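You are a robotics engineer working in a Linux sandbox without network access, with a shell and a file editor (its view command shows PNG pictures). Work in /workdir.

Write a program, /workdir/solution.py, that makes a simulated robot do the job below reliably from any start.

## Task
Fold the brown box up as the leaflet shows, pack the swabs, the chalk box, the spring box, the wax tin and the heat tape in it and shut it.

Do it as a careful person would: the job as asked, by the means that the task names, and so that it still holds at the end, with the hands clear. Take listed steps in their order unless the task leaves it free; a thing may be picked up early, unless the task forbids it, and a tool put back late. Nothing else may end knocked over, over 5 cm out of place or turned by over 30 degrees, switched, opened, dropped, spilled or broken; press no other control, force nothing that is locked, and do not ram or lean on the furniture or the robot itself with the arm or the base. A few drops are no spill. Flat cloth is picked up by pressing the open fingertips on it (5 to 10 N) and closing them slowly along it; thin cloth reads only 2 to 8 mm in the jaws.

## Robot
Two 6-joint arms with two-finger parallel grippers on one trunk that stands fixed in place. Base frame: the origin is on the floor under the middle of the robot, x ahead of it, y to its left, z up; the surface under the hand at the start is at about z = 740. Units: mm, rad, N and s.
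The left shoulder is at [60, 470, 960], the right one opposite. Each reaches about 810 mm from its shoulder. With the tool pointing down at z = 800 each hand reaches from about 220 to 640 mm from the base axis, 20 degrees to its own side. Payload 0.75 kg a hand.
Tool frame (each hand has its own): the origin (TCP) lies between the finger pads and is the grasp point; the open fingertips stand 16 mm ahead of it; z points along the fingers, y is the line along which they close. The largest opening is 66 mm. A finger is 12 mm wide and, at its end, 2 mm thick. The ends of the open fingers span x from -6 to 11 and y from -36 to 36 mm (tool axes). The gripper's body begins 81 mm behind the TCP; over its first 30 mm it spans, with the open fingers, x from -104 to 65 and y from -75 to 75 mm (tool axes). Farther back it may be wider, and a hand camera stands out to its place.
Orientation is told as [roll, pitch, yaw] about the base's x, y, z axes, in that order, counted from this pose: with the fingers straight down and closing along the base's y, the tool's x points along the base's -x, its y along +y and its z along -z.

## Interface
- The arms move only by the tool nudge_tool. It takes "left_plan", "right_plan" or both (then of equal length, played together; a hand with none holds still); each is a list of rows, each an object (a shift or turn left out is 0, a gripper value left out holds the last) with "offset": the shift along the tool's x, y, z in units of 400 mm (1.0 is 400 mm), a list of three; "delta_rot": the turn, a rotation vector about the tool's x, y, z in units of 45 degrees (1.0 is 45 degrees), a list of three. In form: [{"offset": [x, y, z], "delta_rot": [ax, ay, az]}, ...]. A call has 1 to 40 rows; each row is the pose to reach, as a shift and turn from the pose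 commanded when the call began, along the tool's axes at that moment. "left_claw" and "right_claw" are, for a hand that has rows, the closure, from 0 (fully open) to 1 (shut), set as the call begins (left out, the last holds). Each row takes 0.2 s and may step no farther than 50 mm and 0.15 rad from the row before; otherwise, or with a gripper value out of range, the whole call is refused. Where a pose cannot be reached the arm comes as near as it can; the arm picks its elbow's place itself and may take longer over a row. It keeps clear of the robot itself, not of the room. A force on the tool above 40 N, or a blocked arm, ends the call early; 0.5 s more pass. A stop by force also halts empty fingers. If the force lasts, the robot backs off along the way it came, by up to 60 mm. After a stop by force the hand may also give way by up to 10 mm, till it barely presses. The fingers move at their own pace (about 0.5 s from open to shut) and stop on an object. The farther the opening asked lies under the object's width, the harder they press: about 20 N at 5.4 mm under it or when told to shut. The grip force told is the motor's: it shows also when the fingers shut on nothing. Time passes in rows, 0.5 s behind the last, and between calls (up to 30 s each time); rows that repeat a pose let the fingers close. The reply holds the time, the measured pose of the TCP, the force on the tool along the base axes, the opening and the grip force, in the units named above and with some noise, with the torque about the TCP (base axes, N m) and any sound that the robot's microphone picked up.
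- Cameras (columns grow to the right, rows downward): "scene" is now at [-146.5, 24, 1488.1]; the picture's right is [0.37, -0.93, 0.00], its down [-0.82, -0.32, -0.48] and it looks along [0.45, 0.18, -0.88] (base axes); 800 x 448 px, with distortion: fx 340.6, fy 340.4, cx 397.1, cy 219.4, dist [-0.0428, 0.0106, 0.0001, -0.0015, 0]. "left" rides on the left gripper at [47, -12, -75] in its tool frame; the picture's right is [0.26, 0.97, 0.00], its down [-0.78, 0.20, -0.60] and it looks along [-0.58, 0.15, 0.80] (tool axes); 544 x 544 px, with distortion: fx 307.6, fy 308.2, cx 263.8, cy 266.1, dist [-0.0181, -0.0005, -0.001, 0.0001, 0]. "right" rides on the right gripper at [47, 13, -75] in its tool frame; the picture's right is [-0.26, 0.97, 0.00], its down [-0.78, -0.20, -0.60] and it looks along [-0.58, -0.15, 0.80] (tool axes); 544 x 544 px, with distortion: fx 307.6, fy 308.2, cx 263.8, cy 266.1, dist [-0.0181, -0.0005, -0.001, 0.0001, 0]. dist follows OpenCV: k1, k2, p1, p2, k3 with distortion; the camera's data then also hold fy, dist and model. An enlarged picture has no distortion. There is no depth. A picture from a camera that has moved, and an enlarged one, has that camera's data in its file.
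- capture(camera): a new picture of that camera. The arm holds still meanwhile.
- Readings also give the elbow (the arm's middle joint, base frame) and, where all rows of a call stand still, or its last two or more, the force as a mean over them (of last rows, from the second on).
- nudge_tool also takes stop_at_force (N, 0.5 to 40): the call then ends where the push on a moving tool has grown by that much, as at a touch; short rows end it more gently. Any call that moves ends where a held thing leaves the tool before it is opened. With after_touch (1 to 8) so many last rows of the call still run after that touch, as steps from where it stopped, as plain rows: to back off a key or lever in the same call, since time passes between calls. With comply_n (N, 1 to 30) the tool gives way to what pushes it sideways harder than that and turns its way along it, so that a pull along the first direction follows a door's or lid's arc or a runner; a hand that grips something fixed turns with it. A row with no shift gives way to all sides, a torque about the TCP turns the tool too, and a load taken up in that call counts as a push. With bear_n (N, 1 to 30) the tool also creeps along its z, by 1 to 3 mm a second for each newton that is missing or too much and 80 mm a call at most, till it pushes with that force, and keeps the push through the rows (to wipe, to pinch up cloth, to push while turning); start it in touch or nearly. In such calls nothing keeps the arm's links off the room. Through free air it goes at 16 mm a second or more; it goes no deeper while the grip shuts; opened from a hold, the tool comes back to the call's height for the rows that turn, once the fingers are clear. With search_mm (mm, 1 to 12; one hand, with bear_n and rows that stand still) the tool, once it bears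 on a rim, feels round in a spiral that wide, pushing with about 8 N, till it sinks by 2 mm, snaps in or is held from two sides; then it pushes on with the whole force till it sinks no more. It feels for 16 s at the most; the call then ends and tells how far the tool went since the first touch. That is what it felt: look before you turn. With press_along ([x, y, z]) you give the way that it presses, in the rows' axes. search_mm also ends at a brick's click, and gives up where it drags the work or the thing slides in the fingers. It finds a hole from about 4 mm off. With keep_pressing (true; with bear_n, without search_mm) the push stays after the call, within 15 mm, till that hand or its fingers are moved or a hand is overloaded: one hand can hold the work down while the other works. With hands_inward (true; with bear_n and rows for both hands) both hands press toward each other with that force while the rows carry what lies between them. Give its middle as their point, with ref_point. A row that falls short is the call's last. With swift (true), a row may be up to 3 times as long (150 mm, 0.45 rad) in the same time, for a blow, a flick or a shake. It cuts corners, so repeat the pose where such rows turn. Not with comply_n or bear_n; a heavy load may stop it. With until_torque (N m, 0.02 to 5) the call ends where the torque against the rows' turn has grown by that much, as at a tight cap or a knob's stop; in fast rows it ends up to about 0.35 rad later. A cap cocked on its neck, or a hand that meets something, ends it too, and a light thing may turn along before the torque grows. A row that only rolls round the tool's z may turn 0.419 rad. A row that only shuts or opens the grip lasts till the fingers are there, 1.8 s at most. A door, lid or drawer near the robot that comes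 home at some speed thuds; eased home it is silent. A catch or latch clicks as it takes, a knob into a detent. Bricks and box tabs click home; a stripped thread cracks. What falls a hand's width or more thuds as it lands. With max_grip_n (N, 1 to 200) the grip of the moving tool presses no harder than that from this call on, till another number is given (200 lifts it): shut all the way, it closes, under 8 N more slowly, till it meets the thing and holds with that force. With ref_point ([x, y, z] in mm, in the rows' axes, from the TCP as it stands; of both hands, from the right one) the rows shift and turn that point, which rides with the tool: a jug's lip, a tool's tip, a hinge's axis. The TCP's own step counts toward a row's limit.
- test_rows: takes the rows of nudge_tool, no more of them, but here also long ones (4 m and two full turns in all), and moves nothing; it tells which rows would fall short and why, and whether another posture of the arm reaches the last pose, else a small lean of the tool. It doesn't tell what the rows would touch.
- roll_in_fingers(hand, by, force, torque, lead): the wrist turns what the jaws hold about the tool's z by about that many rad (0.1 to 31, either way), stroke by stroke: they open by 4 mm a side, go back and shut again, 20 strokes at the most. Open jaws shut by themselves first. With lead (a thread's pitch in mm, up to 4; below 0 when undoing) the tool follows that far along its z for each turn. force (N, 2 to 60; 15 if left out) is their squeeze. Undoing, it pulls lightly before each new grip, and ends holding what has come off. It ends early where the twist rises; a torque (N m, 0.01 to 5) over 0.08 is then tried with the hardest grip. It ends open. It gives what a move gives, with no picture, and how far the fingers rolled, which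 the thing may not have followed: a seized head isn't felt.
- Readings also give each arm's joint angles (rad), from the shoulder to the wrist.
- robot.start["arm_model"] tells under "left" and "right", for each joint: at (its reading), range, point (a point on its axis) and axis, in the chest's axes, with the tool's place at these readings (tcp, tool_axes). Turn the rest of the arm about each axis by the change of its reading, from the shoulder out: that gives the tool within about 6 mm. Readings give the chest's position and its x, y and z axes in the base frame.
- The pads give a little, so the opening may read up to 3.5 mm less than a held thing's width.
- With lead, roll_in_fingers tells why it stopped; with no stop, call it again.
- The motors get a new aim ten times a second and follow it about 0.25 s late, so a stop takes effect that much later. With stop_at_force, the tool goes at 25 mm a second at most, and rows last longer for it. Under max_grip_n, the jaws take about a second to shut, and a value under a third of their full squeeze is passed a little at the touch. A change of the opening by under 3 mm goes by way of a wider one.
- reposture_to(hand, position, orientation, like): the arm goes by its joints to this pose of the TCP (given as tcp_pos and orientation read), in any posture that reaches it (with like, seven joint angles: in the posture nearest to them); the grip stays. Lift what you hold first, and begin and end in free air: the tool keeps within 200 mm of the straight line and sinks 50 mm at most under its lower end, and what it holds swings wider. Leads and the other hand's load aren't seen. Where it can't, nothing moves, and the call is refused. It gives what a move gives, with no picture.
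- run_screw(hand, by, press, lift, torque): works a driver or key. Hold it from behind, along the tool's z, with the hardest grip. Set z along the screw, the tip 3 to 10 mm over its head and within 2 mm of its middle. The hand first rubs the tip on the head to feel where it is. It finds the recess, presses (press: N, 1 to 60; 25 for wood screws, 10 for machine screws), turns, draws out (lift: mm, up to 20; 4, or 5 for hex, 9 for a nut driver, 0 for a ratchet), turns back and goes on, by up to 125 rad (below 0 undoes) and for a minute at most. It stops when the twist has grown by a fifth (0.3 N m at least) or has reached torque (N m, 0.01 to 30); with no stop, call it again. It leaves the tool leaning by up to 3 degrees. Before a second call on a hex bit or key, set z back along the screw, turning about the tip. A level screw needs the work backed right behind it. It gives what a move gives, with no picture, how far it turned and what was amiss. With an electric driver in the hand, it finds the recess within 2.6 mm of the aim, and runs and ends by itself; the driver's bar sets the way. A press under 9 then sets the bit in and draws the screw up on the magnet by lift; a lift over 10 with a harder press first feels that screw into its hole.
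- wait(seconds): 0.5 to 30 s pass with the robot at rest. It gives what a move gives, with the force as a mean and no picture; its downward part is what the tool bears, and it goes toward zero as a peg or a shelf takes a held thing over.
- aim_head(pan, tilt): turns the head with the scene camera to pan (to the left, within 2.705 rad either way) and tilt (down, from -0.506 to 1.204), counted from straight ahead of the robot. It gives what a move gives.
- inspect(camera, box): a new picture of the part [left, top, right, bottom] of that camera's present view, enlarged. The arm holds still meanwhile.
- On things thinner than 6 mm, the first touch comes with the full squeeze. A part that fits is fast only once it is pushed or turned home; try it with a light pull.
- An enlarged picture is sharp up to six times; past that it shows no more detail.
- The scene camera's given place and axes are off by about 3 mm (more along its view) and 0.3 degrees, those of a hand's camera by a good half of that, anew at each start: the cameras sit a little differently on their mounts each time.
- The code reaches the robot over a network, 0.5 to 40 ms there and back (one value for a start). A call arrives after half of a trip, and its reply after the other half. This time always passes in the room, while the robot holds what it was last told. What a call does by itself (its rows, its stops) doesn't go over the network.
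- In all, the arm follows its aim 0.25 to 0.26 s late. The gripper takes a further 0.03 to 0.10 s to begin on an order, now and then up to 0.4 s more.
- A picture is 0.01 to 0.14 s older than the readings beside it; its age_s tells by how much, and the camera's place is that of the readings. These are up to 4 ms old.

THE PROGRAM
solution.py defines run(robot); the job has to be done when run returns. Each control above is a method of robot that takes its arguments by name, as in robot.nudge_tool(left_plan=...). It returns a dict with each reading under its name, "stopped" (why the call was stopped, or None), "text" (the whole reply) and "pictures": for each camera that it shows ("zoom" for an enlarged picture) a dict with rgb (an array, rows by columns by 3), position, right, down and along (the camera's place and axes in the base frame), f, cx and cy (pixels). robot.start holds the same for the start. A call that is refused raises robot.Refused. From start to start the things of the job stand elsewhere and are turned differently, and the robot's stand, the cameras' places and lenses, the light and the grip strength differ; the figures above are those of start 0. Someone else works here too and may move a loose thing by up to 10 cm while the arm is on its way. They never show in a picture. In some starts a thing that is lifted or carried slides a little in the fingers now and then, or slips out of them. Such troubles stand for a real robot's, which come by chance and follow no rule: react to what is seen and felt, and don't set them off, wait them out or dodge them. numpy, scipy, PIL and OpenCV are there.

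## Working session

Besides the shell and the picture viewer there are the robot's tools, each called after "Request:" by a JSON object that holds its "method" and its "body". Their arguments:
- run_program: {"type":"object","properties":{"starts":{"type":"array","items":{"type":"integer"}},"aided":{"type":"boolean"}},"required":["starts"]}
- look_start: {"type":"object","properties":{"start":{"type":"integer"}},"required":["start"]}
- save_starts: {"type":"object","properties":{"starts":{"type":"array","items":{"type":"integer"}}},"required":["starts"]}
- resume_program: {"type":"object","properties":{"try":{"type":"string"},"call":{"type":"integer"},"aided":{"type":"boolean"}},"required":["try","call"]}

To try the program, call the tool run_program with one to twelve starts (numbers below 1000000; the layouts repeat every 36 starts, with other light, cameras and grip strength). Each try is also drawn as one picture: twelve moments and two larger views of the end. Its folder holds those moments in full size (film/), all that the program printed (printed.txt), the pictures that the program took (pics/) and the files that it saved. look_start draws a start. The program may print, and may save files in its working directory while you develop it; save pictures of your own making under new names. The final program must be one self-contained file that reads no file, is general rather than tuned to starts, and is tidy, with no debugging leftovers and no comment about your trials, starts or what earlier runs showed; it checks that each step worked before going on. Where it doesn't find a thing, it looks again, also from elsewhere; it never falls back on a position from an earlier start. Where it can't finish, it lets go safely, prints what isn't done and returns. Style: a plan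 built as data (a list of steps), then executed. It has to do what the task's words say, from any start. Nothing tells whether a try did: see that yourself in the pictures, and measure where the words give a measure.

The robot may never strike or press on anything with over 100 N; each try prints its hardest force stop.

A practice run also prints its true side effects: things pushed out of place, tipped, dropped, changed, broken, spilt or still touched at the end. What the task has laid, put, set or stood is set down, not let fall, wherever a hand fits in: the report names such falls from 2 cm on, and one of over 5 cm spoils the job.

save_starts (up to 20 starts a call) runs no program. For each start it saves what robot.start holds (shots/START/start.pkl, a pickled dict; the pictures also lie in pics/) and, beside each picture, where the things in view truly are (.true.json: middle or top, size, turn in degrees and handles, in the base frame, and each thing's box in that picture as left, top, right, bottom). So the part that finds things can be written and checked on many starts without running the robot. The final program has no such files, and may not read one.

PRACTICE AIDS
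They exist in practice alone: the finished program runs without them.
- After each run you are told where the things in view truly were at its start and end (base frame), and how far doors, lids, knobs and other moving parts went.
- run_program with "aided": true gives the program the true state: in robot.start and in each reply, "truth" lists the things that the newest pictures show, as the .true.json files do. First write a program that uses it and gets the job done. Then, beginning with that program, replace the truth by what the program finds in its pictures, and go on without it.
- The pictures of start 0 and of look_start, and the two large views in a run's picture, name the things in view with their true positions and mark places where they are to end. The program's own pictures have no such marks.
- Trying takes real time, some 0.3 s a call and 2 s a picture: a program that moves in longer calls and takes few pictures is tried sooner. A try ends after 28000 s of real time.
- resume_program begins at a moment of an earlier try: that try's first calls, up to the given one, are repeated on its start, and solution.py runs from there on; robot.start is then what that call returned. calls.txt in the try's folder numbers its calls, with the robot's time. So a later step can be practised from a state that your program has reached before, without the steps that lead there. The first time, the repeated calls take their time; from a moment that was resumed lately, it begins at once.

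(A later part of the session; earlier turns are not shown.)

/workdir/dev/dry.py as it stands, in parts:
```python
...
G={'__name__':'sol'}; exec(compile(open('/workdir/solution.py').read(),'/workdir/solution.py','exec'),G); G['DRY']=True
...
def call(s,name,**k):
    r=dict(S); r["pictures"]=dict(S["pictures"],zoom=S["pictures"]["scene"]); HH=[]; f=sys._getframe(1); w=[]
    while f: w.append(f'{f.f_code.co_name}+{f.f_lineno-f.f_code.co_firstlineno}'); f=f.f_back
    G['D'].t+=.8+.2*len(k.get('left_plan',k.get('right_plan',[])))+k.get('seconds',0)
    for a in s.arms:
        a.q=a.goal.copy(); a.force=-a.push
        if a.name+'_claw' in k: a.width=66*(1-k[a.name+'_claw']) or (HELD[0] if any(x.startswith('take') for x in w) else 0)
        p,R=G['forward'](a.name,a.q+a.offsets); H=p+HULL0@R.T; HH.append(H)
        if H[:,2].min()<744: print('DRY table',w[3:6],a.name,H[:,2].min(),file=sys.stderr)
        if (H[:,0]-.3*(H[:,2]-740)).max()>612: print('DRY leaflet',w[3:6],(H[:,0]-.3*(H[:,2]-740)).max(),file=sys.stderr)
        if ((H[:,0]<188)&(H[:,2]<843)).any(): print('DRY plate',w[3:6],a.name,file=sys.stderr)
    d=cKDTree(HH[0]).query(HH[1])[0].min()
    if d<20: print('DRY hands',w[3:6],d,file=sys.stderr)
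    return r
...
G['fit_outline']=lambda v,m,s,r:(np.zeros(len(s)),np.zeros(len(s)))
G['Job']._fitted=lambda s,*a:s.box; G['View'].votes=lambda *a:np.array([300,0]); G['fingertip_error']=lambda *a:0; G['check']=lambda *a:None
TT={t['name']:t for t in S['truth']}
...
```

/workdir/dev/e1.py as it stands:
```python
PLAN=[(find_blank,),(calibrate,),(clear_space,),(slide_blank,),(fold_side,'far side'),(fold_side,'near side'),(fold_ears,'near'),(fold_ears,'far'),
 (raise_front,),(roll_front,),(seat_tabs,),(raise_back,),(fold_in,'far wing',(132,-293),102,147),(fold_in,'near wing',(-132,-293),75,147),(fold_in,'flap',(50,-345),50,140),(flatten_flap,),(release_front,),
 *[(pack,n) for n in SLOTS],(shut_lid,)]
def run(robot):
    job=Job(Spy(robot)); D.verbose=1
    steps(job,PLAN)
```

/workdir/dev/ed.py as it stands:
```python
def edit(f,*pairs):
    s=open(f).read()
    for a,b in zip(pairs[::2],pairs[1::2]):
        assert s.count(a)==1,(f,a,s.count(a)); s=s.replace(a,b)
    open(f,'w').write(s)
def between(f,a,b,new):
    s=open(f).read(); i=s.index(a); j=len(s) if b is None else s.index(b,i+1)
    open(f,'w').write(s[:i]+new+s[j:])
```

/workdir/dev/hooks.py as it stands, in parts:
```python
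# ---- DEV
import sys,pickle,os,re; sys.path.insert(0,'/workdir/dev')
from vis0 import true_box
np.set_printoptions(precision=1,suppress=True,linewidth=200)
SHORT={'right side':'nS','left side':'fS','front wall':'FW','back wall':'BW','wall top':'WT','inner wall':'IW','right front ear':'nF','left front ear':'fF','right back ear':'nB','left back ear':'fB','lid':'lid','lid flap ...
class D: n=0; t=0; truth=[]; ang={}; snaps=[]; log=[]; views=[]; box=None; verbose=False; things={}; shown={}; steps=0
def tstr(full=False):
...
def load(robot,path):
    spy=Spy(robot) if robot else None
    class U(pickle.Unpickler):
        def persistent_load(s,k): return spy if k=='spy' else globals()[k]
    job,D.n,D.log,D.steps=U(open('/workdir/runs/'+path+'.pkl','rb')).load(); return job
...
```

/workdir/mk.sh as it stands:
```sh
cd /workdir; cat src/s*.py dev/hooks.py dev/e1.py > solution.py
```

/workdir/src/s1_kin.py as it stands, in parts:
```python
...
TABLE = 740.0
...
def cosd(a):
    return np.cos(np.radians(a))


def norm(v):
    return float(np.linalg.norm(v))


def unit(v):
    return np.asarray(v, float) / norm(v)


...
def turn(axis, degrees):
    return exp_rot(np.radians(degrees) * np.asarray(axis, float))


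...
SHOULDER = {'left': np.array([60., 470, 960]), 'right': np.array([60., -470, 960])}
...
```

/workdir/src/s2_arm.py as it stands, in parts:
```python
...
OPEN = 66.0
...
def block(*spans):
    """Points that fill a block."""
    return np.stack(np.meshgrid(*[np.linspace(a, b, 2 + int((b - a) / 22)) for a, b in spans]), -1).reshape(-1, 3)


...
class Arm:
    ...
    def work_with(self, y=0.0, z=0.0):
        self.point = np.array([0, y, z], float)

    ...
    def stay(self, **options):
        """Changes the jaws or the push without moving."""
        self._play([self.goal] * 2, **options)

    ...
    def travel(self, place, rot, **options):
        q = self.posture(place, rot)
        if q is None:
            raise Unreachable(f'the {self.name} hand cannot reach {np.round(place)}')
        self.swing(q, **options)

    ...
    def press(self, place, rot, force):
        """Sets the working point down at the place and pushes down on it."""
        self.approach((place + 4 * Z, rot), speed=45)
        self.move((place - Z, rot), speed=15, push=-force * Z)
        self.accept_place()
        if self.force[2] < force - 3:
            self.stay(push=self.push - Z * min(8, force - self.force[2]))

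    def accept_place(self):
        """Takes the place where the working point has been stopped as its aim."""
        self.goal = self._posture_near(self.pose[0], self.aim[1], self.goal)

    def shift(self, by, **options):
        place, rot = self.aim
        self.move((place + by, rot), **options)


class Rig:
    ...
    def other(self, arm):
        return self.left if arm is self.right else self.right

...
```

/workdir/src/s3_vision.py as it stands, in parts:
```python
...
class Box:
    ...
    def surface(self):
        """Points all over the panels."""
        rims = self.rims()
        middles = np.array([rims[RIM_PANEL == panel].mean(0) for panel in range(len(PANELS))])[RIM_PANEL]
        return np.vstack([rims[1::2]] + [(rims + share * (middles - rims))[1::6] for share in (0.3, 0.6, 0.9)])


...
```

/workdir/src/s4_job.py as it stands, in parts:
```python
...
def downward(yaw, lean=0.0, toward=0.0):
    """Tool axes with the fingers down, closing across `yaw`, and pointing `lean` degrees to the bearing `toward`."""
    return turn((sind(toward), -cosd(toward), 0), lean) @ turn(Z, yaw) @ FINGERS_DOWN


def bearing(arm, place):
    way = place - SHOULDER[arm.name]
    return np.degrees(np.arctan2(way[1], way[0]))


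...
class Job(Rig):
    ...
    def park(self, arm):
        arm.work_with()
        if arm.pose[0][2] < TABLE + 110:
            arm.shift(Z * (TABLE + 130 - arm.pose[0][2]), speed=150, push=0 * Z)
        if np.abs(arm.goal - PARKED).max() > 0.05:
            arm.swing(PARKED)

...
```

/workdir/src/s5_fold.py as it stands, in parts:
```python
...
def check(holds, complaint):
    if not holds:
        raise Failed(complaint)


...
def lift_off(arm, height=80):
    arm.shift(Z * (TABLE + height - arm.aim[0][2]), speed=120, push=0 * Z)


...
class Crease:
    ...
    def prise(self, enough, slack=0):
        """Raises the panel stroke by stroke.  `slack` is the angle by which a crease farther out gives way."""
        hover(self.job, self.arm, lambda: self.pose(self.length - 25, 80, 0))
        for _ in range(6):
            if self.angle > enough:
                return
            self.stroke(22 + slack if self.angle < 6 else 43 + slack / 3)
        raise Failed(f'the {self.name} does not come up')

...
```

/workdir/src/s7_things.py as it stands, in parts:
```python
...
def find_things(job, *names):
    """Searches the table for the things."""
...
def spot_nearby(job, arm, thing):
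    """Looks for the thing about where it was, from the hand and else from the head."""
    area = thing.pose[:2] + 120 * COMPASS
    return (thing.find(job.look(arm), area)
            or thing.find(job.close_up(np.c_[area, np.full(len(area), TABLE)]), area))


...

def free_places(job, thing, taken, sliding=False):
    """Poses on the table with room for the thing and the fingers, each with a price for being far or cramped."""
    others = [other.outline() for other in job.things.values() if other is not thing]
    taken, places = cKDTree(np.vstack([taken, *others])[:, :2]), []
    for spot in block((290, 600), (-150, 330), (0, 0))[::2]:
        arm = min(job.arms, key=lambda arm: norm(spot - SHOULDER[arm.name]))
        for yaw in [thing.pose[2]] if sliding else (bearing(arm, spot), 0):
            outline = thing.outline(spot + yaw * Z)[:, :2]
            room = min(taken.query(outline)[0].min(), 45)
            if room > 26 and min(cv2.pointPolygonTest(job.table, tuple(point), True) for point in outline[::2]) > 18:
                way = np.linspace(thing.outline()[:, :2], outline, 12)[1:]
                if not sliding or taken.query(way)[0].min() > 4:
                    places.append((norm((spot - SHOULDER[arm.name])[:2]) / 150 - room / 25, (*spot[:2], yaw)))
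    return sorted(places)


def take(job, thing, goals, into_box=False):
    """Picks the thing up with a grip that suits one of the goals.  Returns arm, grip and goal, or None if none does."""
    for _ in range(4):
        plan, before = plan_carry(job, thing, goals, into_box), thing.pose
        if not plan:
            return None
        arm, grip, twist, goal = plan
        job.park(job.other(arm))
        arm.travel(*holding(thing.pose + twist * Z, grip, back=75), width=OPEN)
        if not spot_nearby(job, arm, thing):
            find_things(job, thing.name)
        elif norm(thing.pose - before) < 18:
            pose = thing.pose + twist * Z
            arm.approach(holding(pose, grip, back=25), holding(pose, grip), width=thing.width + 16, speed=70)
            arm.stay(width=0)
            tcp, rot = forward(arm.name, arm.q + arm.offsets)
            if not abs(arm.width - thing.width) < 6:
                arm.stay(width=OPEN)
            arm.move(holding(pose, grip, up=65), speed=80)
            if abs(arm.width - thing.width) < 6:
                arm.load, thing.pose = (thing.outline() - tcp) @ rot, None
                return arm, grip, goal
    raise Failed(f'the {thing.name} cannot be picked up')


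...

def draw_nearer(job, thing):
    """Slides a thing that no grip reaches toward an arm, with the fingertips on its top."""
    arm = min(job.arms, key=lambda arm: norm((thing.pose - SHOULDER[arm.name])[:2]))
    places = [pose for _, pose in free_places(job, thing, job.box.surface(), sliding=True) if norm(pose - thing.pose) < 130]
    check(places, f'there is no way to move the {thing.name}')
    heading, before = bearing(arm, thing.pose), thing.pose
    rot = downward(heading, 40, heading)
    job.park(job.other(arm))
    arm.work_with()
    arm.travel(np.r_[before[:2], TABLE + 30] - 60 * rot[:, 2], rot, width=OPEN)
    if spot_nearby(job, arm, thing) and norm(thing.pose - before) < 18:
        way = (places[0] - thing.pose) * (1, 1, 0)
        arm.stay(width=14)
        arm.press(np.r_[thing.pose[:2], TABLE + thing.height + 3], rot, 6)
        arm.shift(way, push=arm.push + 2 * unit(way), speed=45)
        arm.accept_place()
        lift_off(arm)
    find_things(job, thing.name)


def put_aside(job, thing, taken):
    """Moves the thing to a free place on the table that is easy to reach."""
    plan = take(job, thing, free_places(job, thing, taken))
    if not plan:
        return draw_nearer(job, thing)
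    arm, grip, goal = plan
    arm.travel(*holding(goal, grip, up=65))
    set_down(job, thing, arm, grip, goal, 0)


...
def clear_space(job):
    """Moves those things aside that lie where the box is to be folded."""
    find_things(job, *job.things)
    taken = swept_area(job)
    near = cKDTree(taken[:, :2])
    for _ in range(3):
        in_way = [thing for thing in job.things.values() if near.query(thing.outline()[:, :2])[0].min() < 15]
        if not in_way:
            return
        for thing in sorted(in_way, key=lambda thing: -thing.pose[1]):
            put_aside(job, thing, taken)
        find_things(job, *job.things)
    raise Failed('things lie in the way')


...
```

```bash
cd /workdir && python3 - <<'E'
import sys; sys.path.insert(0,'dev'); from ed import *
f='src/s7_things.py'
edit(f,"        lift_off(arm)\n","        lift_off(arm)\n        thing.pose = thing.pose + way\n","x + 140","x + 125","(0, 0))[::2]:","(0, 0)):")
E
sh mk.sh; cat > dev/dryall.sh <<'E'
cd /workdir; for s in ${@:-$(seq 0 35)}; do echo $s; done | OMP_NUM_THREADS=1 xargs -P2 -I{} sh -c 'python3 dev/dry.py {} v >/tmp/dry{}.txt 2>/tmp/dry{}.err'
for s in ${@:-$(seq 0 35)}; do echo "$s: $(grep -E '^PLAN' /tmp/dry$s.txt | sed -E "s/PLAN (..).*\] (None|\('(.)[a-z]*', \(([0-9]+), ([0-9])).*/\1:\3\4.\5/" | tr '\n' ' ') $(grep -hE 'FAILED|dry ok' /tmp/dry$s.txt) $(grep -E 'DRY|Error' /tmp/dry$s.err | grep -v 'grip+' | cut -c1-90| uniq | head -3)"; done
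E
time sh dev/dryall.sh
```

```text
0: wa:l12.0 sp:.  FAILED 2 clear_space the right hand cannot reach [563.  58. 762.]
dry ok 121 s 18 views 
1: sw:l0.0 ch:l12.0 sw:l0.0 ch:l12.0 sp:l12.0 wa:l22.0 he:l0.0  dry ok 941 s 121 views 
2: ch:l22.0 wa:l0.0 he:l12.0 sw:l0.0 ch:l12.0 sp:. sp:. sp:r0.0 wa:l22.0 he:l0.0  dry ok 1018 s 128 views 
3: wa:l0.0 sw:l0.0 ch:l22.1 sp:l12.0 wa:l22.0 he:l22.1  dry ok 945 s 124 views DRY leaflet ['move+13', 'approach+2', 'take+13'] 634.535863243115
DRY leaflet ['stay+2', 'take+14', 'pack+10'] 634.535863243115
DRY leaflet ['move+13', 'take+18', 'pack+10'] 615.0362857887213
4: sw:l0.1 ch:. ch:. ch:l12.0 sp:l12.0 wa:l22.0 he:l0.0  dry ok 939 s 124 views DRY leaflet ['move+13', 'approach+2', 'take+13'] 629.4822939200795
DRY leaflet ['stay+2', 'take+14', 'pack+10'] 629.4822939200795
5: sw:l0.0 wa:l0.0 sw:l0.0 ch:l12.0 sp:l12.0 wa:l22.0 he:l0.0  dry ok 961 s 125 views DRY leaflet ['move+13', 'approach+2', 'take+13'] 629.873038774464
DRY leaflet ['stay+2', 'take+14', 'pack+10'] 629.873038774464
6: he:l0.0 ch:l30.0 wa:l0.0 sw:l0.0 ch:l12.0 sp:l12.0 wa:l22.0 he:l0.0  dry ok 983 s 126 views 
7: wa:l0.0 sw:l0.0 ch:. sp:.   DRY plate ['move+13', 'shift+2', 'draw_nearer+14'] right
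DRY plate ['swing+9', 'travel+4', 'draw_nearer+9'] right
DRY plate ['draw_nearer+10', 'put_aside+4', 'clear_space+10'] right
8: wa:l0.0 sp:l37.0 sw:l12.0 he:. he:l30.0 sw:l0.0 ch:l12.0 sp:l12.0 wa:l22.0 he:l0.0  dry ok 1028 s 130 views 
9: sp:l0.0 sw:l0.0 ch:l0.0 wa:l37.0 sw:l0.0 ch:l12.0 sp:l12.0 wa:l22.0 he:l0.0  dry ok 997 s 127 views DRY leaflet ['swing+9', 'travel+4', 'put_aside+6'] 619.5766666666667
DRY leaflet ['move+13', 'approach+2', 'set_down+3'] 631.8766972229306
DRY leaflet ['move+13', 'set_down+4', 'put_aside+7'] 639.5266329581268
10: sw:l0.0 sw:l0.0 ch:l12.0 sp:. sp:. sp:l12.0 wa:l22.0 he:l0.0  dry ok 962 s 126 views 
11: sw:l0.0 ch:. ch:. ch:l12.0 sp:l12.0 wa:l22.0 he:l0.0  dry ok 937 s 124 views DRY leaflet ['move+13', 'approach+2', 'press+2'] 630.5271553828574
DRY leaflet ['move+13', 'press+3', 'draw_nearer+13'] 632.0276832987735
DRY leaflet ['stay+2', 'press+6', 'draw_nearer+13'] 632.0276832987735
12: sw:. he:l0.0 sp:l0.0 sw:l0.0 ch:l12.0 sp:l12.0 wa:l22.0 he:l0.0  dry ok 965 s 123 views 
13: he:l0.0 sw:. sw:l37.0 sw:l0.0 ch:l12.0 sp:. sp:. sp:r12.0 wa:l22.0 he:l0.0  dry ok 992 s 127 views 
14: sw:l12.0 he:l0.0 sp:l37.0 ch:l22.0 sw:l0.0 ch:l12.0 sp:l12.0 wa:l22.0 he:l0.0  dry ok 1004 s 127 views 
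15: ch:l0.0 wa:l22.0 sw:l0.0 ch:l12.0 sp:. sp:. sp:. sp:.   DRY leaflet ['move+13', 'approach+2', 'press+2'] 614.9824434102633
DRY leaflet ['move+13', 'press+3', 'draw_nearer+13'] 616.4830755147025
DRY leaflet ['stay+2', 'press+6', 'draw_nearer+13'] 616.4830755147025
16: wa:l0.0 ch:l0.0 sw:l0.0 ch:l12.0 sp:l22.1 wa:l22.0 he:l0.0  dry ok 962 s 125 views DRY leaflet ['move+13', 'approach+2', 'take+13'] 617.0097115728078
DRY leaflet ['stay+2', 'take+14', 'pack+10'] 617.0097115728078
17: he:l0.0 sw:l22.0 sw:l0.0 ch:l12.0 sp:. sp:. sp:l22.0 wa:l22.0 he:l0.0  dry ok 982 s 127 views DRY leaflet ['move+13', 'approach+2', 'take+13'] 627.717988550167
DRY leaflet ['stay+2', 'take+14', 'pack+10'] 627.717988550167
18: wa:l37.0 he:l30.0 sw:l12.0 ch:l12.0 sp:l22.0 wa:l22.0 he:l0.0  dry ok 958 s 125 views 
19: he:l0.0 sw:l0.0 ch:l12.0 sp:. sp:. sp:l12.0 wa:l22.0 he:l0.0  dry ok 961 s 126 views DRY leaflet ['move+13', 'approach+2', 'take+13'] 624.9994889600387
DRY leaflet ['stay+2', 'take+14', 'pack+10'] 624.9994889600387
20: ch:l22.0 sw:l0.1 ch:l12.0 sp:l22.0 wa:l22.0 he:l0.0  dry ok 937 s 124 views 
21: wa:l0.0 ch:l12.0 sw:l12.0 ch:l12.0 sp:. sp:. sp:l12.0 wa:l22.0 he:l0.0  dry ok 984 s 127 views 
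22: wa:l0.0 sw:l0.0 sp:. sp:l12.0 sw:l0.0 ch:l12.0 sp:l12.0 wa:l22.0 he:l22.1  dry ok 1021 s 129 views DRY leaflet ['move+13', 'approach+2', 'press+2'] 631.3259408275253
DRY leaflet ['move+13', 'press+3', 'pin+8'] 632.8259378056938
DRY leaflet ['stay+2', 'press+6', 'pin+8'] 632.8259378056938
23: wa:l0.0 he:l0.0 sw:l0.0 ch:l12.0 sp:. sp:. sp:l12.0 wa:l22.0 he:l0.0  dry ok 986 s 127 views 
24: sw:l0.0 sp:. sp:l0.0 sw:l0.0 ch:l12.0 sp:l12.0 wa:l22.0 he:l0.0  dry ok 981 s 128 views 
25: sw:l0.0 ch:l12.0 sw:l0.0 ch:l12.0 sp:. sp:. sp:. sp:.       raise LinAlgError("SVD did not converge")
numpy.linalg.LinAlgError: SVD did not converge
26: he:l0.0 wa:l22.0 sw:l0.0 sp:. sp:. sp:l0.0  FAILED 2 clear_space things lie in the way
dry ok 229 s 27 views DRY leaflet ['move+13', 'set_down+4', 'put_aside+7'] 617.5325201294179
DRY leaflet ['stay+2', 'set_down+6', 'put_aside+7'] 617.5325201294179
27: sp:l0.0 wa:l0.0 he:l22.0 ch:. ch:l12.0 sw:l22.0 ch:l22.0 sp:l12.0 wa:l22.0 he:l0.0  dry ok 1031 s 130 views 
28: wa:l0.0 ch:. sp:. ch:l12.0 sp:l37.0 sw:l12.0 ch:l12.0 sp:l12.0 wa:l22.0 he:l0.0  dry ok 1037 s 131 views 
29: sw:l0.0 wa:l0.0 he:l30.0 sp:. sp:. sp:l12.0  FAILED 2 clear_space things lie in the way
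dry ok 231 s 27 views 
30: wa:l0.0 sw:l12.0 ch:l22.0 sp:l12.0 wa:l22.0 he:l0.0  dry ok 937 s 124 views DRY leaflet ['move+13', 'approach+2', 'take+13'] 640.7827574246612
DRY leaflet ['stay+2', 'take+14', 'pack+10'] 640.7827574246612
DRY leaflet ['move+13', 'take+18', 'pack+10'] 621.2828763602564
31: ch:l0.0 wa:l0.0 he:l22.0 sp:l12.0 sw:l0.0 ch:l12.0 sp:l12.0 wa:l22.0 he:l0.0  dry ok 1000 s 127 views 
32: wa:l0.0 ch:l0.0 sw:l37.0 sw:l0.0 ch:l12.0 sp:l12.0 wa:l22.0 he:l12.0  dry ok 983 s 126 views 
33: sw:l0.0 sp:l30.0 wa:l0.0 sw:l0.0 ch:l12.0 sp:l12.0 wa:l22.0 he:l0.0  dry ok 978 s 126 views 
34: he:l0.0 ch:l30.0 wa:l0.0 sp:. sp:l30.0 sw:l0.0 ch:l22.0 sp:l22.0 wa:l22.0 he:l0.0  dry ok 1034 s 130 views DRY leaflet ['move+13', 'approach+2', 'take+13'] 623.6881279178338
DRY leaflet ['stay+2', 'take+14', 'pack+10'] 623.6881279178338
35: sw:l12.0 ch:l12.0 sp:l12.0 wa:l22.0 he:l0.0  dry ok 910 s 122 views 
real	4m0.493s
user	7m21.276s
sys	0m29.741s
```

```bash
cd /workdir && python3 - <<'E'
import sys; sys.path.insert(0,'dev'); from ed import *
f='src/s7_things.py'
between(f,'def free_places','def take(','''class Space:
    """The room on the table for a thing, between the other things and the points `taken`."""

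    def __init__(self, job, thing, taken):
        others = [other.outline() for other in job.things.values() if other is not thing]
        self.job, self.thing, self.taken = job, thing, cKDTree(np.vstack([taken, *others])[:, :2])

    def room(self, pose):
        outline = self.thing.outline(pose)[:, :2]
        to_edge = min(cv2.pointPolygonTest(self.job.table, tuple(point), True) for point in outline[::2])
        return min(self.taken.query(outline)[0].min(), to_edge + 8, 45)

    def free_places(self):
        """Poses with room for the fingers too, each with a price for being far off or cramped."""
        places = []
        for spot in block((290, 590), (-150, 330), (0, 0)):
            distance = min(norm((spot - shoulder)[:2]) for shoulder in SHOULDER.values())
            for pose in (spot + bearing(arm, spot) * Z for arm in self.job.arms):
                room = self.room(pose)
                if room > 26:
                    places.append((distance / 150 - room / 25, tuple(pose)))
        return sorted(places)

    def best_slide(self, heading):
        """The free way back against the heading that gains most in nearness and room."""
        start, ways = self.thing.pose, []
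        for angle in range(-75, 76, 15):
            for length in range(10, 101, 10):
                way = -length * turn(Z, heading + angle)[:, 0]
                room = self.room(start + way)
                if room < 8:
                    break
                ways.append((length * cosd(angle) + 3 * min(room, 28), tuple(way)))
        check(ways, f'there is no room to move the {self.thing.name}')
        return np.array(max(ways)[1])


''')
between(f,'def draw_nearer','def put_aside','''def draw_nearer(job, thing):
    """Slides a thing that no grip reaches toward an arm, with the fingertips on its top."""
    before = thing.pose
    arm = job.left if norm((before - SHOULDER['left'])[:2]) < 718 else job.right
    heading = bearing(arm, before)
    rot = downward(heading, 42, heading)
    job.park(job.other(arm))
    arm.work_with()
    arm.travel(np.r_[before[:2], TABLE + 30] - 60 * rot[:, 2], rot, width=OPEN)
    if spot_nearby(job, arm, thing) and norm(thing.pose - before) < 18:
        way = Space(job, thing, job.box.surface()).best_slide(heading)
        arm.stay(width=14)
        arm.press(np.r_[thing.pose[:2], TABLE + thing.height + 3], rot, 6)
        arm.shift(way, push=arm.push + 2 * unit(way), speed=45)
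        arm.accept_place()
        arm.shift(20 * Z - 60 * rot[:, 2], push=0 * Z)
        thing.pose = thing.pose + way
    find_things(job, thing.name)


''')
edit(f,'free_places(job, thing, taken))','Space(job, thing, taken).free_places())',"    for _ in range(3):\n        in_way","    for _ in range(5):\n        in_way")
edit('dev/dry.py',"if (H[:,0]-.3*(H[:,2]-740)).max()>612:","if ((H[:,0]-.3*(H[:,2]-740))*(H[:,1]<110)).max()>615:","G['check']=lambda *a:None","_ck=G['check']; G['check']=lambda h,c:_ck(h,c) if 'no way' in c or 'no room' in c else None")
E
sh mk.sh; time sh dev/dryall.sh 0 2 4 7 8 9 11 13 15 22 25 26 28 29
```

```text
0: wa:l12.0 sp:. sw:l0.0 ch:l12.0 sp:. sp:l30.0 sp:l12.0 wa:l22.0 he:l12.0  dry ok 976 s 127 views 
2: ch:l22.0 wa:l0.0 he:l12.0 sw:l0.0 ch:l12.0 sp:. sp:. sp:r12.0 wa:l22.0 he:l0.0  dry ok 1015 s 128 views 
4: sw:l0.1 ch:. ch:. ch:l12.0 sp:l12.0 wa:l22.0 he:l0.0  dry ok 939 s 124 views 
7: wa:l0.0 sw:l0.1 ch:. sp:r37.0 ch:l12.0 sw:l0.0 ch:l12.0 sp:. sp:. sp:l12.0 wa:l22.0 he:l0.0  dry ok 1072 s 132 views DRY leaflet ['move+13', 'approach+2', 'press+2'] 616.5099856268093
DRY leaflet ['move+13', 'press+3', 'pin+8'] 618.0099826436135
DRY leaflet ['stay+2', 'press+6', 'pin+8'] 618.0099826436135
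8: wa:l0.0 sp:l37.0 sw:l12.0 he:r37.0 sw:l12.0 ch:l12.0 sp:l12.0 wa:l22.0 he:l0.0  dry ok 1004 s 127 views 
9: sp:l0.0 sw:l0.1 ch:l0.0 wa:l37.0 sw:l0.0 ch:l12.0 sp:l12.0 wa:l22.0 he:l0.0  dry ok 999 s 127 views 
11: sw:l0.0 ch:. ch:. ch:l12.0 sp:l12.0 wa:l22.0 he:l0.0  dry ok 937 s 124 views 
13: he:l0.0 sw:. sw:l37.0 sw:l0.0 ch:l12.0 sp:. sp:. sp:l22.1 wa:l22.0 he:l0.0  dry ok 982 s 127 views 
15: ch:l0.0 wa:l22.0 sw:l0.0 ch:l12.0 sp:. sp:. sp:l22.1 wa:l22.0 he:l0.0  dry ok 989 s 127 views 
22: wa:l0.0 sw:l0.1 sp:. sp:l12.0 sw:l0.0 ch:l12.0 sp:l12.0 wa:l22.0 he:l22.1  dry ok 1016 s 129 views DRY leaflet ['move+13', 'approach+2', 'press+2'] 631.3259408275253
DRY leaflet ['move+13', 'press+3', 'pin+8'] 632.8259378056938
DRY leaflet ['stay+2', 'press+6', 'pin+8'] 632.8259378056938
25: sw:l0.1 ch:l12.0 sw:l0.0 ch:l12.0 sp:. sp:. sp:. sp:. sp:. sp:.  FAILED 19 pack there is no way to pack the spring box
dry ok 907 s 115 views 
26: he:l0.0 wa:l22.0 sw:l0.0 sp:. sp:r37.0 sw:l0.0 ch:l12.0 sp:. sp:. sp:l12.0 wa:l22.0 he:l0.0  dry ok 1053 s 132 views 
28: wa:l0.0 ch:. sp:. ch:l12.0 sp:l0.0 sw:l12.0 ch:l12.0 sp:l12.0 wa:l22.0 he:l0.0  dry ok 1029 s 131 views 
29: sw:l0.1 wa:l0.0 he:l30.0 sp:r37.0 sw:l0.0 ch:l12.0 sp:l12.0 wa:l22.0 he:l0.0  dry ok 1014 s 127 views 
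real	1m51.738s
user	3m21.295s
sys	0m12.188s
```

```bash
cd /workdir && grep PLAN /tmp/dry25.txt; python3 -c "
import json
for t in json.load(open('shots/25/pics/000_scene.true.json'))['things'][:8]: print(t['name'],t.get('centre'),t.get('yaw'))"
```

```text
PLAN swabs [425.  77.   2.] ('left', (0, 180), array([311., 243.,  71.]))
PLAN chalk box [ 390.  -14. -116.] ('left', (12, 0), array([419., 243., -32.]))
PLAN swabs [311.4 242.7  70.6] ('left', (0, 0), array([373.,  -2., -82.]))
PLAN chalk box [418.6 242.7 -32.4] ('left', (12, 0), array([434.,   7.,   0.]))
PLAN spring box [571. -22. -47.] None
PLAN spring box [571. -22. -47.] None
PLAN spring box [548.8  54.9 -47. ] None
PLAN spring box [548.8  54.9 -47. ] None
PLAN spring box [509.  112.4 -47. ] None
PLAN spring box [509.  112.4 -47. ] None
brown box [408.0, -288.0, 741.0] -178.0
swabs [425.0, 77.0, 750.0] 2.0
brown box inside None -178.0
chalk box [390.0, -14.0, 749.0] -116.0
spring box [571.0, -22.0, 750.0] -47.0
wax tin [551.0, 147.0, 750.0] 54.0
heat tape [380.0, 161.0, 749.0] 28.0
brown box front wall [404.0, -167.0, 741.0] None
```

```bash
cd /workdir && python3 - <<'E'
import sys; sys.path.insert(0,'dev'); from ed import *
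edit('src/s7_things.py',"    for _ in range(3):\n        plan = take","    for _ in range(6):\n        plan = take")
edit('dev/hooks.py',"# ---- DEV\n","""# ---- DEV
import builtins
def print(*a,**k):
    with open('log.txt','a') as f: builtins.print(*a,file=f)
    if str(a[0]).startswith(('FAILED','Not','DONE')) or 'DRY' in globals(): builtins.print(*a)
""")
E
sh mk.sh; sh dev/dryall.sh 25 6
```

```text
25: sw:l0.1 ch:l12.0 sw:l0.0 ch:l12.0 sp:. sp:. sp:. sp:. sp:. sp:. sp:l12.0 wa:l22.0 he:l0.0  dry ok 1027 s 131 views 
6: he:l0.0 ch:l30.1 wa:l0.0 sw:l0.0 ch:l12.0 sp:l12.0 wa:l22.0 he:l0.0  dry ok 990 s 126 views 
```

Request:
{"method": "run_program", "body": {"starts": [23,6,26,7], "aided": true}}

```text
start 23: the program ran to its end; ended at 476 s after 285 calls; force stops 1, the hardest at 40 N; side effects: kit box is still touched; picture: runs/071_start23/film.png
truly, at the start (base frame, mm): brown box middle [437.0, -215.0, 741.0], turned -172.0 degrees; swabs middle [480.0, 182.0, 750.0], turned 115.0 degrees; brown box inside top [438.0, -217.0, 743.0], turned -172.0 degrees; chalk box middle [384.0, 276.0, 749.0], turned -116.0 degrees; spring box middle [562.0, 44.0, 750.0], turned -142.0 degrees; wax tin middle [440.0, 73.0, 750.0], turned 112.0 degrees; heat tape middle [288.0, 33.0, 749.0], turned 78.0 degrees; brown box right front ear middle [290.0, -113.0, 741.0], turned to -0.0 degrees (shut 90.0, open 0.0); brown box front wall middle [420.0, -96.0, 741.0], turned to -0.0 degrees (shut 90.0, open 0.0); brown box wall top middle [416.0, -69.0, 741.0], turned to -0.0 degrees (shut 90.0, open 0.0); brown box right side middle [308.0, -234.0, 741.0], turned to 0.0 degrees (shut 90.0, open 0.0); brown box inner wall middle [412.0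, -42.0, 741.0], turned to 0.0 degrees (shut 90.0, open 0.0); brown box left front ear middle [549.0, -75.0, 741.0], turned to -0.0 degrees (shut 90.0, open 0.0); brown box right back ear middle [326.0, -353.0, 741.0], turned to 0.0 degrees (shut 90.0, open 0.0); brown box back wall middle [455.0, -335.0, 741.0], turned to -0.0 degrees (shut 90.0, open 0.0); brown box left side middle [567.0, -196.0, 741.0], turned to 0.0 degrees (shut 90.0, open 0.0)
truly, at the end (base frame, mm): brown box middle [404.0, -214.0, 741.0], turned -179.0 degrees; swabs middle [480.0, 182.0, 750.0], turned 115.0 degrees; brown box inside top [404.0, -216.0, 743.0], turned -179.0 degrees; chalk box middle [384.0, 276.0, 749.0], turned -116.0 degrees; spring box middle [562.0, 44.0, 750.0], turned -142.0 degrees; wax tin middle [293.0, 310.0, 750.0], turned 153.0 degrees; heat tape middle [294.0, 200.0, 749.0], turned 118.0 degrees; brown box back wall middle [407.0, -335.0, 742.0], turned to 0.1 degrees (shut 90.0, open 0.0); brown box right back ear middle [326.0, -310.0, 766.0], turned to 87.2 degrees (shut 90.0, open 0.0); brown box left back ear middle [486.0, -308.0, 766.0], turned to 84.8 degrees (shut 90.0, open 0.0); brown box right side middle [296.0, -217.0, 766.0], turned to 88.3 degrees (shut 90.0, open 0.0); brown box left side middle [511.0, -211.0, 766.0], turned to 88.7 degrees (shut 90.0, open 0.0); brown box lid middle [409.0, -450.0, 742.0], turned to -0.1 degrees (shut 90.0, open 0.0); brown box right front ear middle [323.0, -121.0, 766.0], turned to 87.2 degrees (shut 90.0, open 0.0); brown box left front ear middle [479.0, -115.0, 766.0], turned to 83.4 degrees (shut 90.0, open 0.0); brown box front wall middle [401.0, -93.0, 742.0], turned to 0.4 degrees (shut 90.0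, open 0.0)
truly, parts that move: brown box right front ear turns from 90 (shut) to 0 (open) degrees: -0 at the start, -33.3 to 155 on the way, 87.2 at the end; brown box front wall turns from 90 (shut) to 0 (open) degrees: -0 at the start, -2.2 to 1 on the way, 0.4 at the end; brown box wall top turns from 90 (shut) to 0 (open) degrees: -0 at the start, -0.2 to 12.7 on the way, 6 at the end; brown box right side turns from 90 (shut) to 0 (open) degrees: 0 at the start, 0 to 149.7 on the way, 88.3 at the end; brown box inner wall turns from 90 (shut) to 0 (open) degrees: 0 at the start, 0 to 71.8 on the way, 35.6 at the end; brown box left front ear turns from 90 (shut) to 0 (open) degrees: -0 at the start, -59.3 to 148.6 on the way, 83.4 at the end; brown box right back ear turns from 90 (shut) to 0 (open) degrees: 0 at the start, -33.9 to 154.8 on the way, 87.2 at the end; brown box back wall turns from 90 (shut) to 0 (open) degrees: -0 at the start, -1.4 to 0.2 on the way, 0.1 at the end
FAILED 8 raise_front a move ended early: stopped in row 5 (right hand): the force on the tool passed its limit at 40 N (the readings are from after the stop); the commanded pose is now the measured one

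start 6: the program ran to its end; ended at 226 s after 138 calls; force stops 1, the hardest at 40 N; side effects: none; picture: runs/071_start6/film.png
truly, at the start (base frame, mm): brown box middle [511.0, -368.0, 741.0], turned 179.0 degrees; swabs middle [546.0, 244.0, 750.0], turned 72.0 degrees; brown box inside top [511.0, -370.0, 743.0], turned 179.0 degrees; chalk box middle [525.0, 72.0, 749.0], turned -112.0 degrees; spring box middle [344.0, 145.0, 750.0], turned -102.0 degrees; wax tin middle [317.0, 16.0, 750.0], turned 88.0 degrees; heat tape middle [425.0, 78.0, 749.0], turned -98.0 degrees; brown box right front ear middle [382.0, -245.0, 741.0], turned to -0.0 degrees (shut 90.0, open 0.0); brown box inner wall middle [513.0, -193.0, 741.0], turned to 0.0 degrees (shut 90.0, open 0.0); brown box wall top middle [513.0, -220.0, 741.0], turned to -0.0 degrees (shut 90.0, open 0.0); brown box front wall middle [513.0, -248.0, 741.0], turned to -0.0 degrees (shut 90.0, open 0.0); brown box right side middle [380.0, -367.0, 741.0], turned to 0.0 degrees (shut 90.0, open 0.0); brown box left front ear middle [643.0, -247.0, 741.0], turned to -0.0 degrees (shut 90.0, open 0.0); brown box right back ear middle [379.0, -487.0, 741.0], turned to 0.0 degrees (shut 90.0, open 0.0); brown box left side middle [642.0, -370.0, 741.0], turned to 0.0 degrees (shut 90.0, open 0.0); brown box back wall middle [510.0, -489.0, 741.0], turned to -0.0 degrees (shut 90.0, open 0.0)
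truly, at the end (base frame, mm): brown box middle [419.0, -217.0, 741.0], turned 180.0 degrees; swabs middle [546.0, 244.0, 750.0], turned 72.0 degrees; brown box inside top [419.0, -219.0, 743.0], turned 180.0 degrees; chalk box middle [443.0, 201.0, 749.0], turned -119.0 degrees; spring box middle [344.0, 145.0, 750.0], turned -102.0 degrees; wax tin middle [510.0, 156.0, 750.0], turned 157.0 degrees; heat tape middle [359.0, 245.0, 749.0], turned -46.0 degrees; brown box right side middle [288.0, -217.0, 746.0], turned to 11.6 degrees (shut 90.0, open 0.0); brown box right back ear middle [288.0, -337.0, 746.0], turned to 0.3 degrees (shut 90.0, open 0.0); brown box back wall middle [418.0, -338.0, 742.0], turned to 0.1 degrees (shut 90.0, open 0.0); brown box right front ear middle [289.0, -94.0, 747.0], turned to 0.7 degrees (shut 90.0, open 0.0); brown box front wall middle [419.0, -96.0, 742.0], turned to 0.5 degrees (shut 90.0, open 0.0); brown box right lid wing middle [297.0, -456.0, 742.0], turned to 0.6 degrees (shut 90.0, open 0.0); brown box wall top middle [419.0, -69.0, 742.0], turned to -0.0 degrees (shut 90.0, open 0.0); brown box left side middle [529.0, -217.0, 765.0], turned to 80.1 degrees (shut 90.0, open 0.0); brown box lid middle [418.0, -453.0, 742.0], turned to -0.2 degrees (shut 90.0, open 0.0)
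truly, parts that move: brown box right front ear turns from 90 (shut) to 0 (open) degrees: -0 at the start, -0 to 0.7 on the way, 0.7 at the end; brown box inner wall turns from 90 (shut) to 0 (open) degrees: 0 at the start, 0 to 0 on the way, -0 at the end; brown box wall top turns from 90 (shut) to 0 (open) degrees: -0 at the start, -0 to -0 on the way, -0 at the end; brown box front wall turns from 90 (shut) to 0 (open) degrees: -0 at the start, -0 to 0.5 on the way, 0.5 at the end; brown box right side turns from 90 (shut) to 0 (open) degrees: 0 at the start, 0 to 32.4 on the way, 11.6 at the end; brown box left front ear turns from 90 (shut) to 0 (open) degrees: -0 at the start, -2.2 to 0.2 on the way, -1.3 at the end; brown box right back ear turns from 90 (shut) to 0 (open) degrees: 0 at the start, 0 to 0.4 on the way, 0.3 at the end; brown box left side turns from 90 (shut) to 0 (open) degrees: 0 at the start, 0 to 136 on the way, 80.1 at the end
FAILED 5 fold_side a move ended early: stopped in row 2 (right hand): the force on the tool passed its limit at 40 N (the readings are from after the stop); the commanded pose is now the measured one

start 26: the program crashed; ended at 8 s after 6 calls; force stops 0; side effects: none; picture: runs/071_start26/film.png
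truly, at the start (base frame, mm): brown box middle [386.0, -295.0, 741.0], turned 159.0 degrees; swabs middle [331.0, -16.0, 750.0], turned 130.0 degrees; brown box inside top [385.0, -297.0, 743.0], turned 159.0 degrees; chalk box middle [436.0, 195.0, 749.0], turned 131.0 degrees; spring box middle [595.0, -88.0, 750.0], turned -97.0 degrees; wax tin middle [503.0, 32.0, 750.0], turned 161.0 degrees; heat tape middle [421.0, 33.0, 749.0], turned 169.0 degrees; brown box right side middle [264.0, -248.0, 741.0], turned to 0.0 degrees (shut 90.0, open 0.0); brown box front wall middle [430.0, -183.0, 741.0], turned to -0.0 degrees (shut 90.0, open 0.0); brown box right front ear middle [309.0, -134.0, 741.0], turned to -0.0 degrees (shut 90.0, open 0.0); brown box wall top middle [440.0, -157.0, 741.0], turned to -0.0 degrees (shut 90.0, open 0.0); brown box inner wall middle [449.0, -132.0, 741.0], turned to 0.0 degrees (shut 90.0, open 0.0); brown box back wall middle [342.0, -408.0, 741.0], turned to -0.0 degrees (shut 90.0, open 0.0); brown box right back ear middle [221.0, -360.0, 741.0], turned to 0.0 degrees (shut 90.0, open 0.0); brown box left side middle [508.0, -343.0, 741.0], turned to 0.0 degrees (shut 90.0, open 0.0); brown box left front ear middle [552.0, -228.0, 741.0], turned to -0.0 degrees (shut 90.0, open 0.0)
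truly, at the end (base frame, mm): brown box middle [386.0, -295.0, 741.0], turned 159.0 degrees; swabs middle [331.0, -16.0, 750.0], turned 130.0 degrees; brown box inside top [385.0, -297.0, 743.0], turned 159.0 degrees; chalk box middle [436.0, 195.0, 749.0], turned 131.0 degrees; spring box middle [595.0, -88.0, 750.0], turned -97.0 degrees; wax tin middle [503.0, 32.0, 750.0], turned 161.0 degrees; heat tape middle [421.0, 33.0, 749.0], turned 169.0 degrees; cross bar middle [352.0, 505.0, 749.0], turned 1.0 degrees; brown box back wall middle [342.0, -408.0, 741.0], turned to -0.0 degrees (shut 90.0, open 0.0); brown box left back ear middle [464.0, -455.0, 741.0], turned to 0.0 degrees (shut 90.0, open 0.0); baby sleeve middle [371.0, 573.0, 746.0], turned -91.0 degrees; brown box lid middle [301.0, -516.0, 741.0], turned to 0.0 degrees (shut 90.0, open 0.0); brown box left lid wing middle [412.0, -562.0, 741.0], turned to 0.0 degrees (shut 90.0, open 0.0); spacer block middle [525.0, 508.0, 751.0], turned -3.0 degrees; brown box left side middle [508.0, -343.0, 741.0], turned to 0.0 degrees (shut 90.0, open 0.0); brown box right back ear middle [221.0, -360.0, 741.0], turned to 0.0 degrees (shut 90.0, open 0.0)
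truly, parts that move: brown box right side turns from 90 (shut) to 0 (open) degrees: 0 at the start, 0 to 0 on the way, 0 at the end; brown box front wall turns from 90 (shut) to 0 (open) degrees: -0 at the start, -0 to -0 on the way, -0 at the end; brown box right front ear turns from 90 (shut) to 0 (open) degrees: -0 at the start, -0 to -0 on the way, -0 at the end; brown box wall top turns from 90 (shut) to 0 (open) degrees: -0 at the start, -0 to -0 on the way, -0 at the end; brown box inner wall turns from 90 (shut) to 0 (open) degrees: 0 at the start, 0 to 0 on the way, 0 at the end; brown box back wall turns from 90 (shut) to 0 (open) degrees: -0 at the start, -0 to -0 on the way, -0 at the end; brown box right back ear turns from 90 (shut) to 0 (open) degrees: 0 at the start, 0 to 0 on the way, 0 at the end; brown box left side turns from 90 (shut) to 0 (open) degrees: 0 at the start, 0 to 0 on the way, 0 at the end
FAILED 0 find_blank the flat box is not in view
Traceback (most recent call last):
  File "solution.py", line 1685, in steps
    try: f(job,*args)
         ~^^^^^^^^^^^
  File "solution.py", line 835, in find_blank
    raise Failed('the flat box is not in view')
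<run_path>.Failed: the flat box is not in view

During handling of the above exception, another exception occurred:

Traceback (most recent call last):
  File "solution.py", line 1693, in run
    steps(job,PLAN)
    ~~~~~^^^^^^^^^^
  File "solution.py", line 1686, in steps
    except Failed as e: print('FAILED',k,f.__name__,e); snap(job,'failed',job.box.at(0,0),220); save(job,'fail'); return
                                                                          ^^^^^^^^^^
AttributeError: 'NoneType' object has no attribute 'at'

start 7: the program ran to its end; ended at 315 s after 187 calls; force stops 1, the hardest at 40 N; side effects: none; picture: runs/071_start7/film.png
truly, at the start (base frame, mm): brown box middle [537.0, -267.0, 741.0], turned -180.0 degrees; swabs middle [292.0, 11.0, 750.0], turned 46.0 degrees; brown box inside top [537.0, -269.0, 743.0], turned -180.0 degrees; chalk box middle [405.0, -65.0, 749.0], turned 37.0 degrees; spring box middle [298.0, -229.0, 750.0], turned -38.0 degrees; wax tin middle [423.0, 90.0, 750.0], turned 114.0 degrees; heat tape middle [364.0, 200.0, 749.0], turned -49.0 degrees; brown box right back ear middle [407.0, -388.0, 741.0], turned to 0.0 degrees (shut 90.0, open 0.0); brown box back wall middle [538.0, -388.0, 741.0], turned to -0.0 degrees (shut 90.0, open 0.0); brown box right side middle [406.0, -268.0, 741.0], turned to 0.0 degrees (shut 90.0, open 0.0); brown box right lid wing middle [417.0, -507.0, 741.0], turned to 0.0 degrees (shut 90.0, open 0.0); brown box lid middle [538.0, -504.0, 741.0], turned to 0.0 degrees (shut 90.0, open 0.0); brown box right front ear middle [406.0, -145.0, 741.0], turned to -0.0 degrees (shut 90.0, open 0.0); brown box left back ear middle [668.0, -387.0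, 741.0], turned to 0.0 degrees (shut 90.0, open 0.0); brown box front wall middle [537.0, -146.0, 741.0], turned to -0.0 degrees (shut 90.0, open 0.0); brown box left side middle [668.0, -267.0, 741.0], turned to 0.0 degrees (shut 90.0, open 0.0)
truly, at the end (base frame, mm): brown box middle [423.0, -214.0, 741.0], turned 180.0 degrees; swabs middle [459.0, 180.0, 750.0], turned -121.0 degrees; brown box inside top [423.0, -216.0, 743.0], turned 180.0 degrees; chalk box middle [547.0, 181.0, 749.0], turned -127.0 degrees; spring box middle [572.0, 29.0, 750.0], turned -136.0 degrees; wax tin middle [290.0, 155.0, 750.0], turned 151.0 degrees; heat tape middle [364.0, 200.0, 749.0], turned -49.0 degrees; brown box right side middle [297.0, -214.0, 755.0], turned to 35.2 degrees (shut 90.0, open 0.0); brown box right back ear middle [297.0, -334.0, 755.0], turned to 0.3 degrees (shut 90.0, open 0.0); brown box back wall middle [423.0, -335.0, 742.0], turned to 0.1 degrees (shut 90.0, open 0.0); brown box right front ear middle [298.0, -91.0, 756.0], turned to 0.4 degrees (shut 90.0, open 0.0); brown box front wall middle [424.0, -94.0, 742.0], turned to 0.8 degrees (shut 90.0, open 0.0); brown box right lid wing middle [301.0, -453.0, 742.0], turned to 0.2 degrees (shut 90.0, open 0.0); brown box wall top middle [424.0, -66.0, 742.0], turned to -0.1 degrees (shut 90.0, open 0.0); brown box left side middle [533.0, -215.0, 765.0], turned to 81.2 degrees (shut 90.0, open 0.0); brown box lid middle [422.0, -451.0, 742.0], turned to -0.1 degrees (shut 90.0, open 0.0)
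truly, parts that move: brown box right back ear turns from 90 (shut) to 0 (open) degrees: 0 at the start, 0 to 0.3 on the way, 0.3 at the end; brown box back wall turns from 90 (shut) to 0 (open) degrees: -0 at the start, -0.7 to 0.3 on the way, 0.1 at the end; brown box right side turns from 90 (shut) to 0 (open) degrees: 0 at the start, 0 to 70.4 on the way, 35.2 at the end; brown box right lid wing turns from 90 (shut) to 0 (open) degrees: 0 at the start, 0 to 0.2 on the way, 0.2 at the end; brown box lid turns from 90 (shut) to 0 (open) degrees: 0 at the start, -0.2 to 0.2 on the way, -0.1 at the end; brown box right front ear turns from 90 (shut) to 0 (open) degrees: -0 at the start, -0 to 0.4 on the way, 0.4 at the end; brown box left back ear turns from 90 (shut) to 0 (open) degrees: 0 at the start, -5.4 to 0.2 on the way, -1.2 at the end; brown box front wall turns from 90 (shut) to 0 (open) degrees: -0 at the start, -0 to 0.8 on the way, 0.8 at the end
FAILED 5 fold_side a move ended early: stopped in row 1 (right hand): the force on the tool passed its limit at 40 N (the readings are from after the stop); the commanded pose is now the measured one
```

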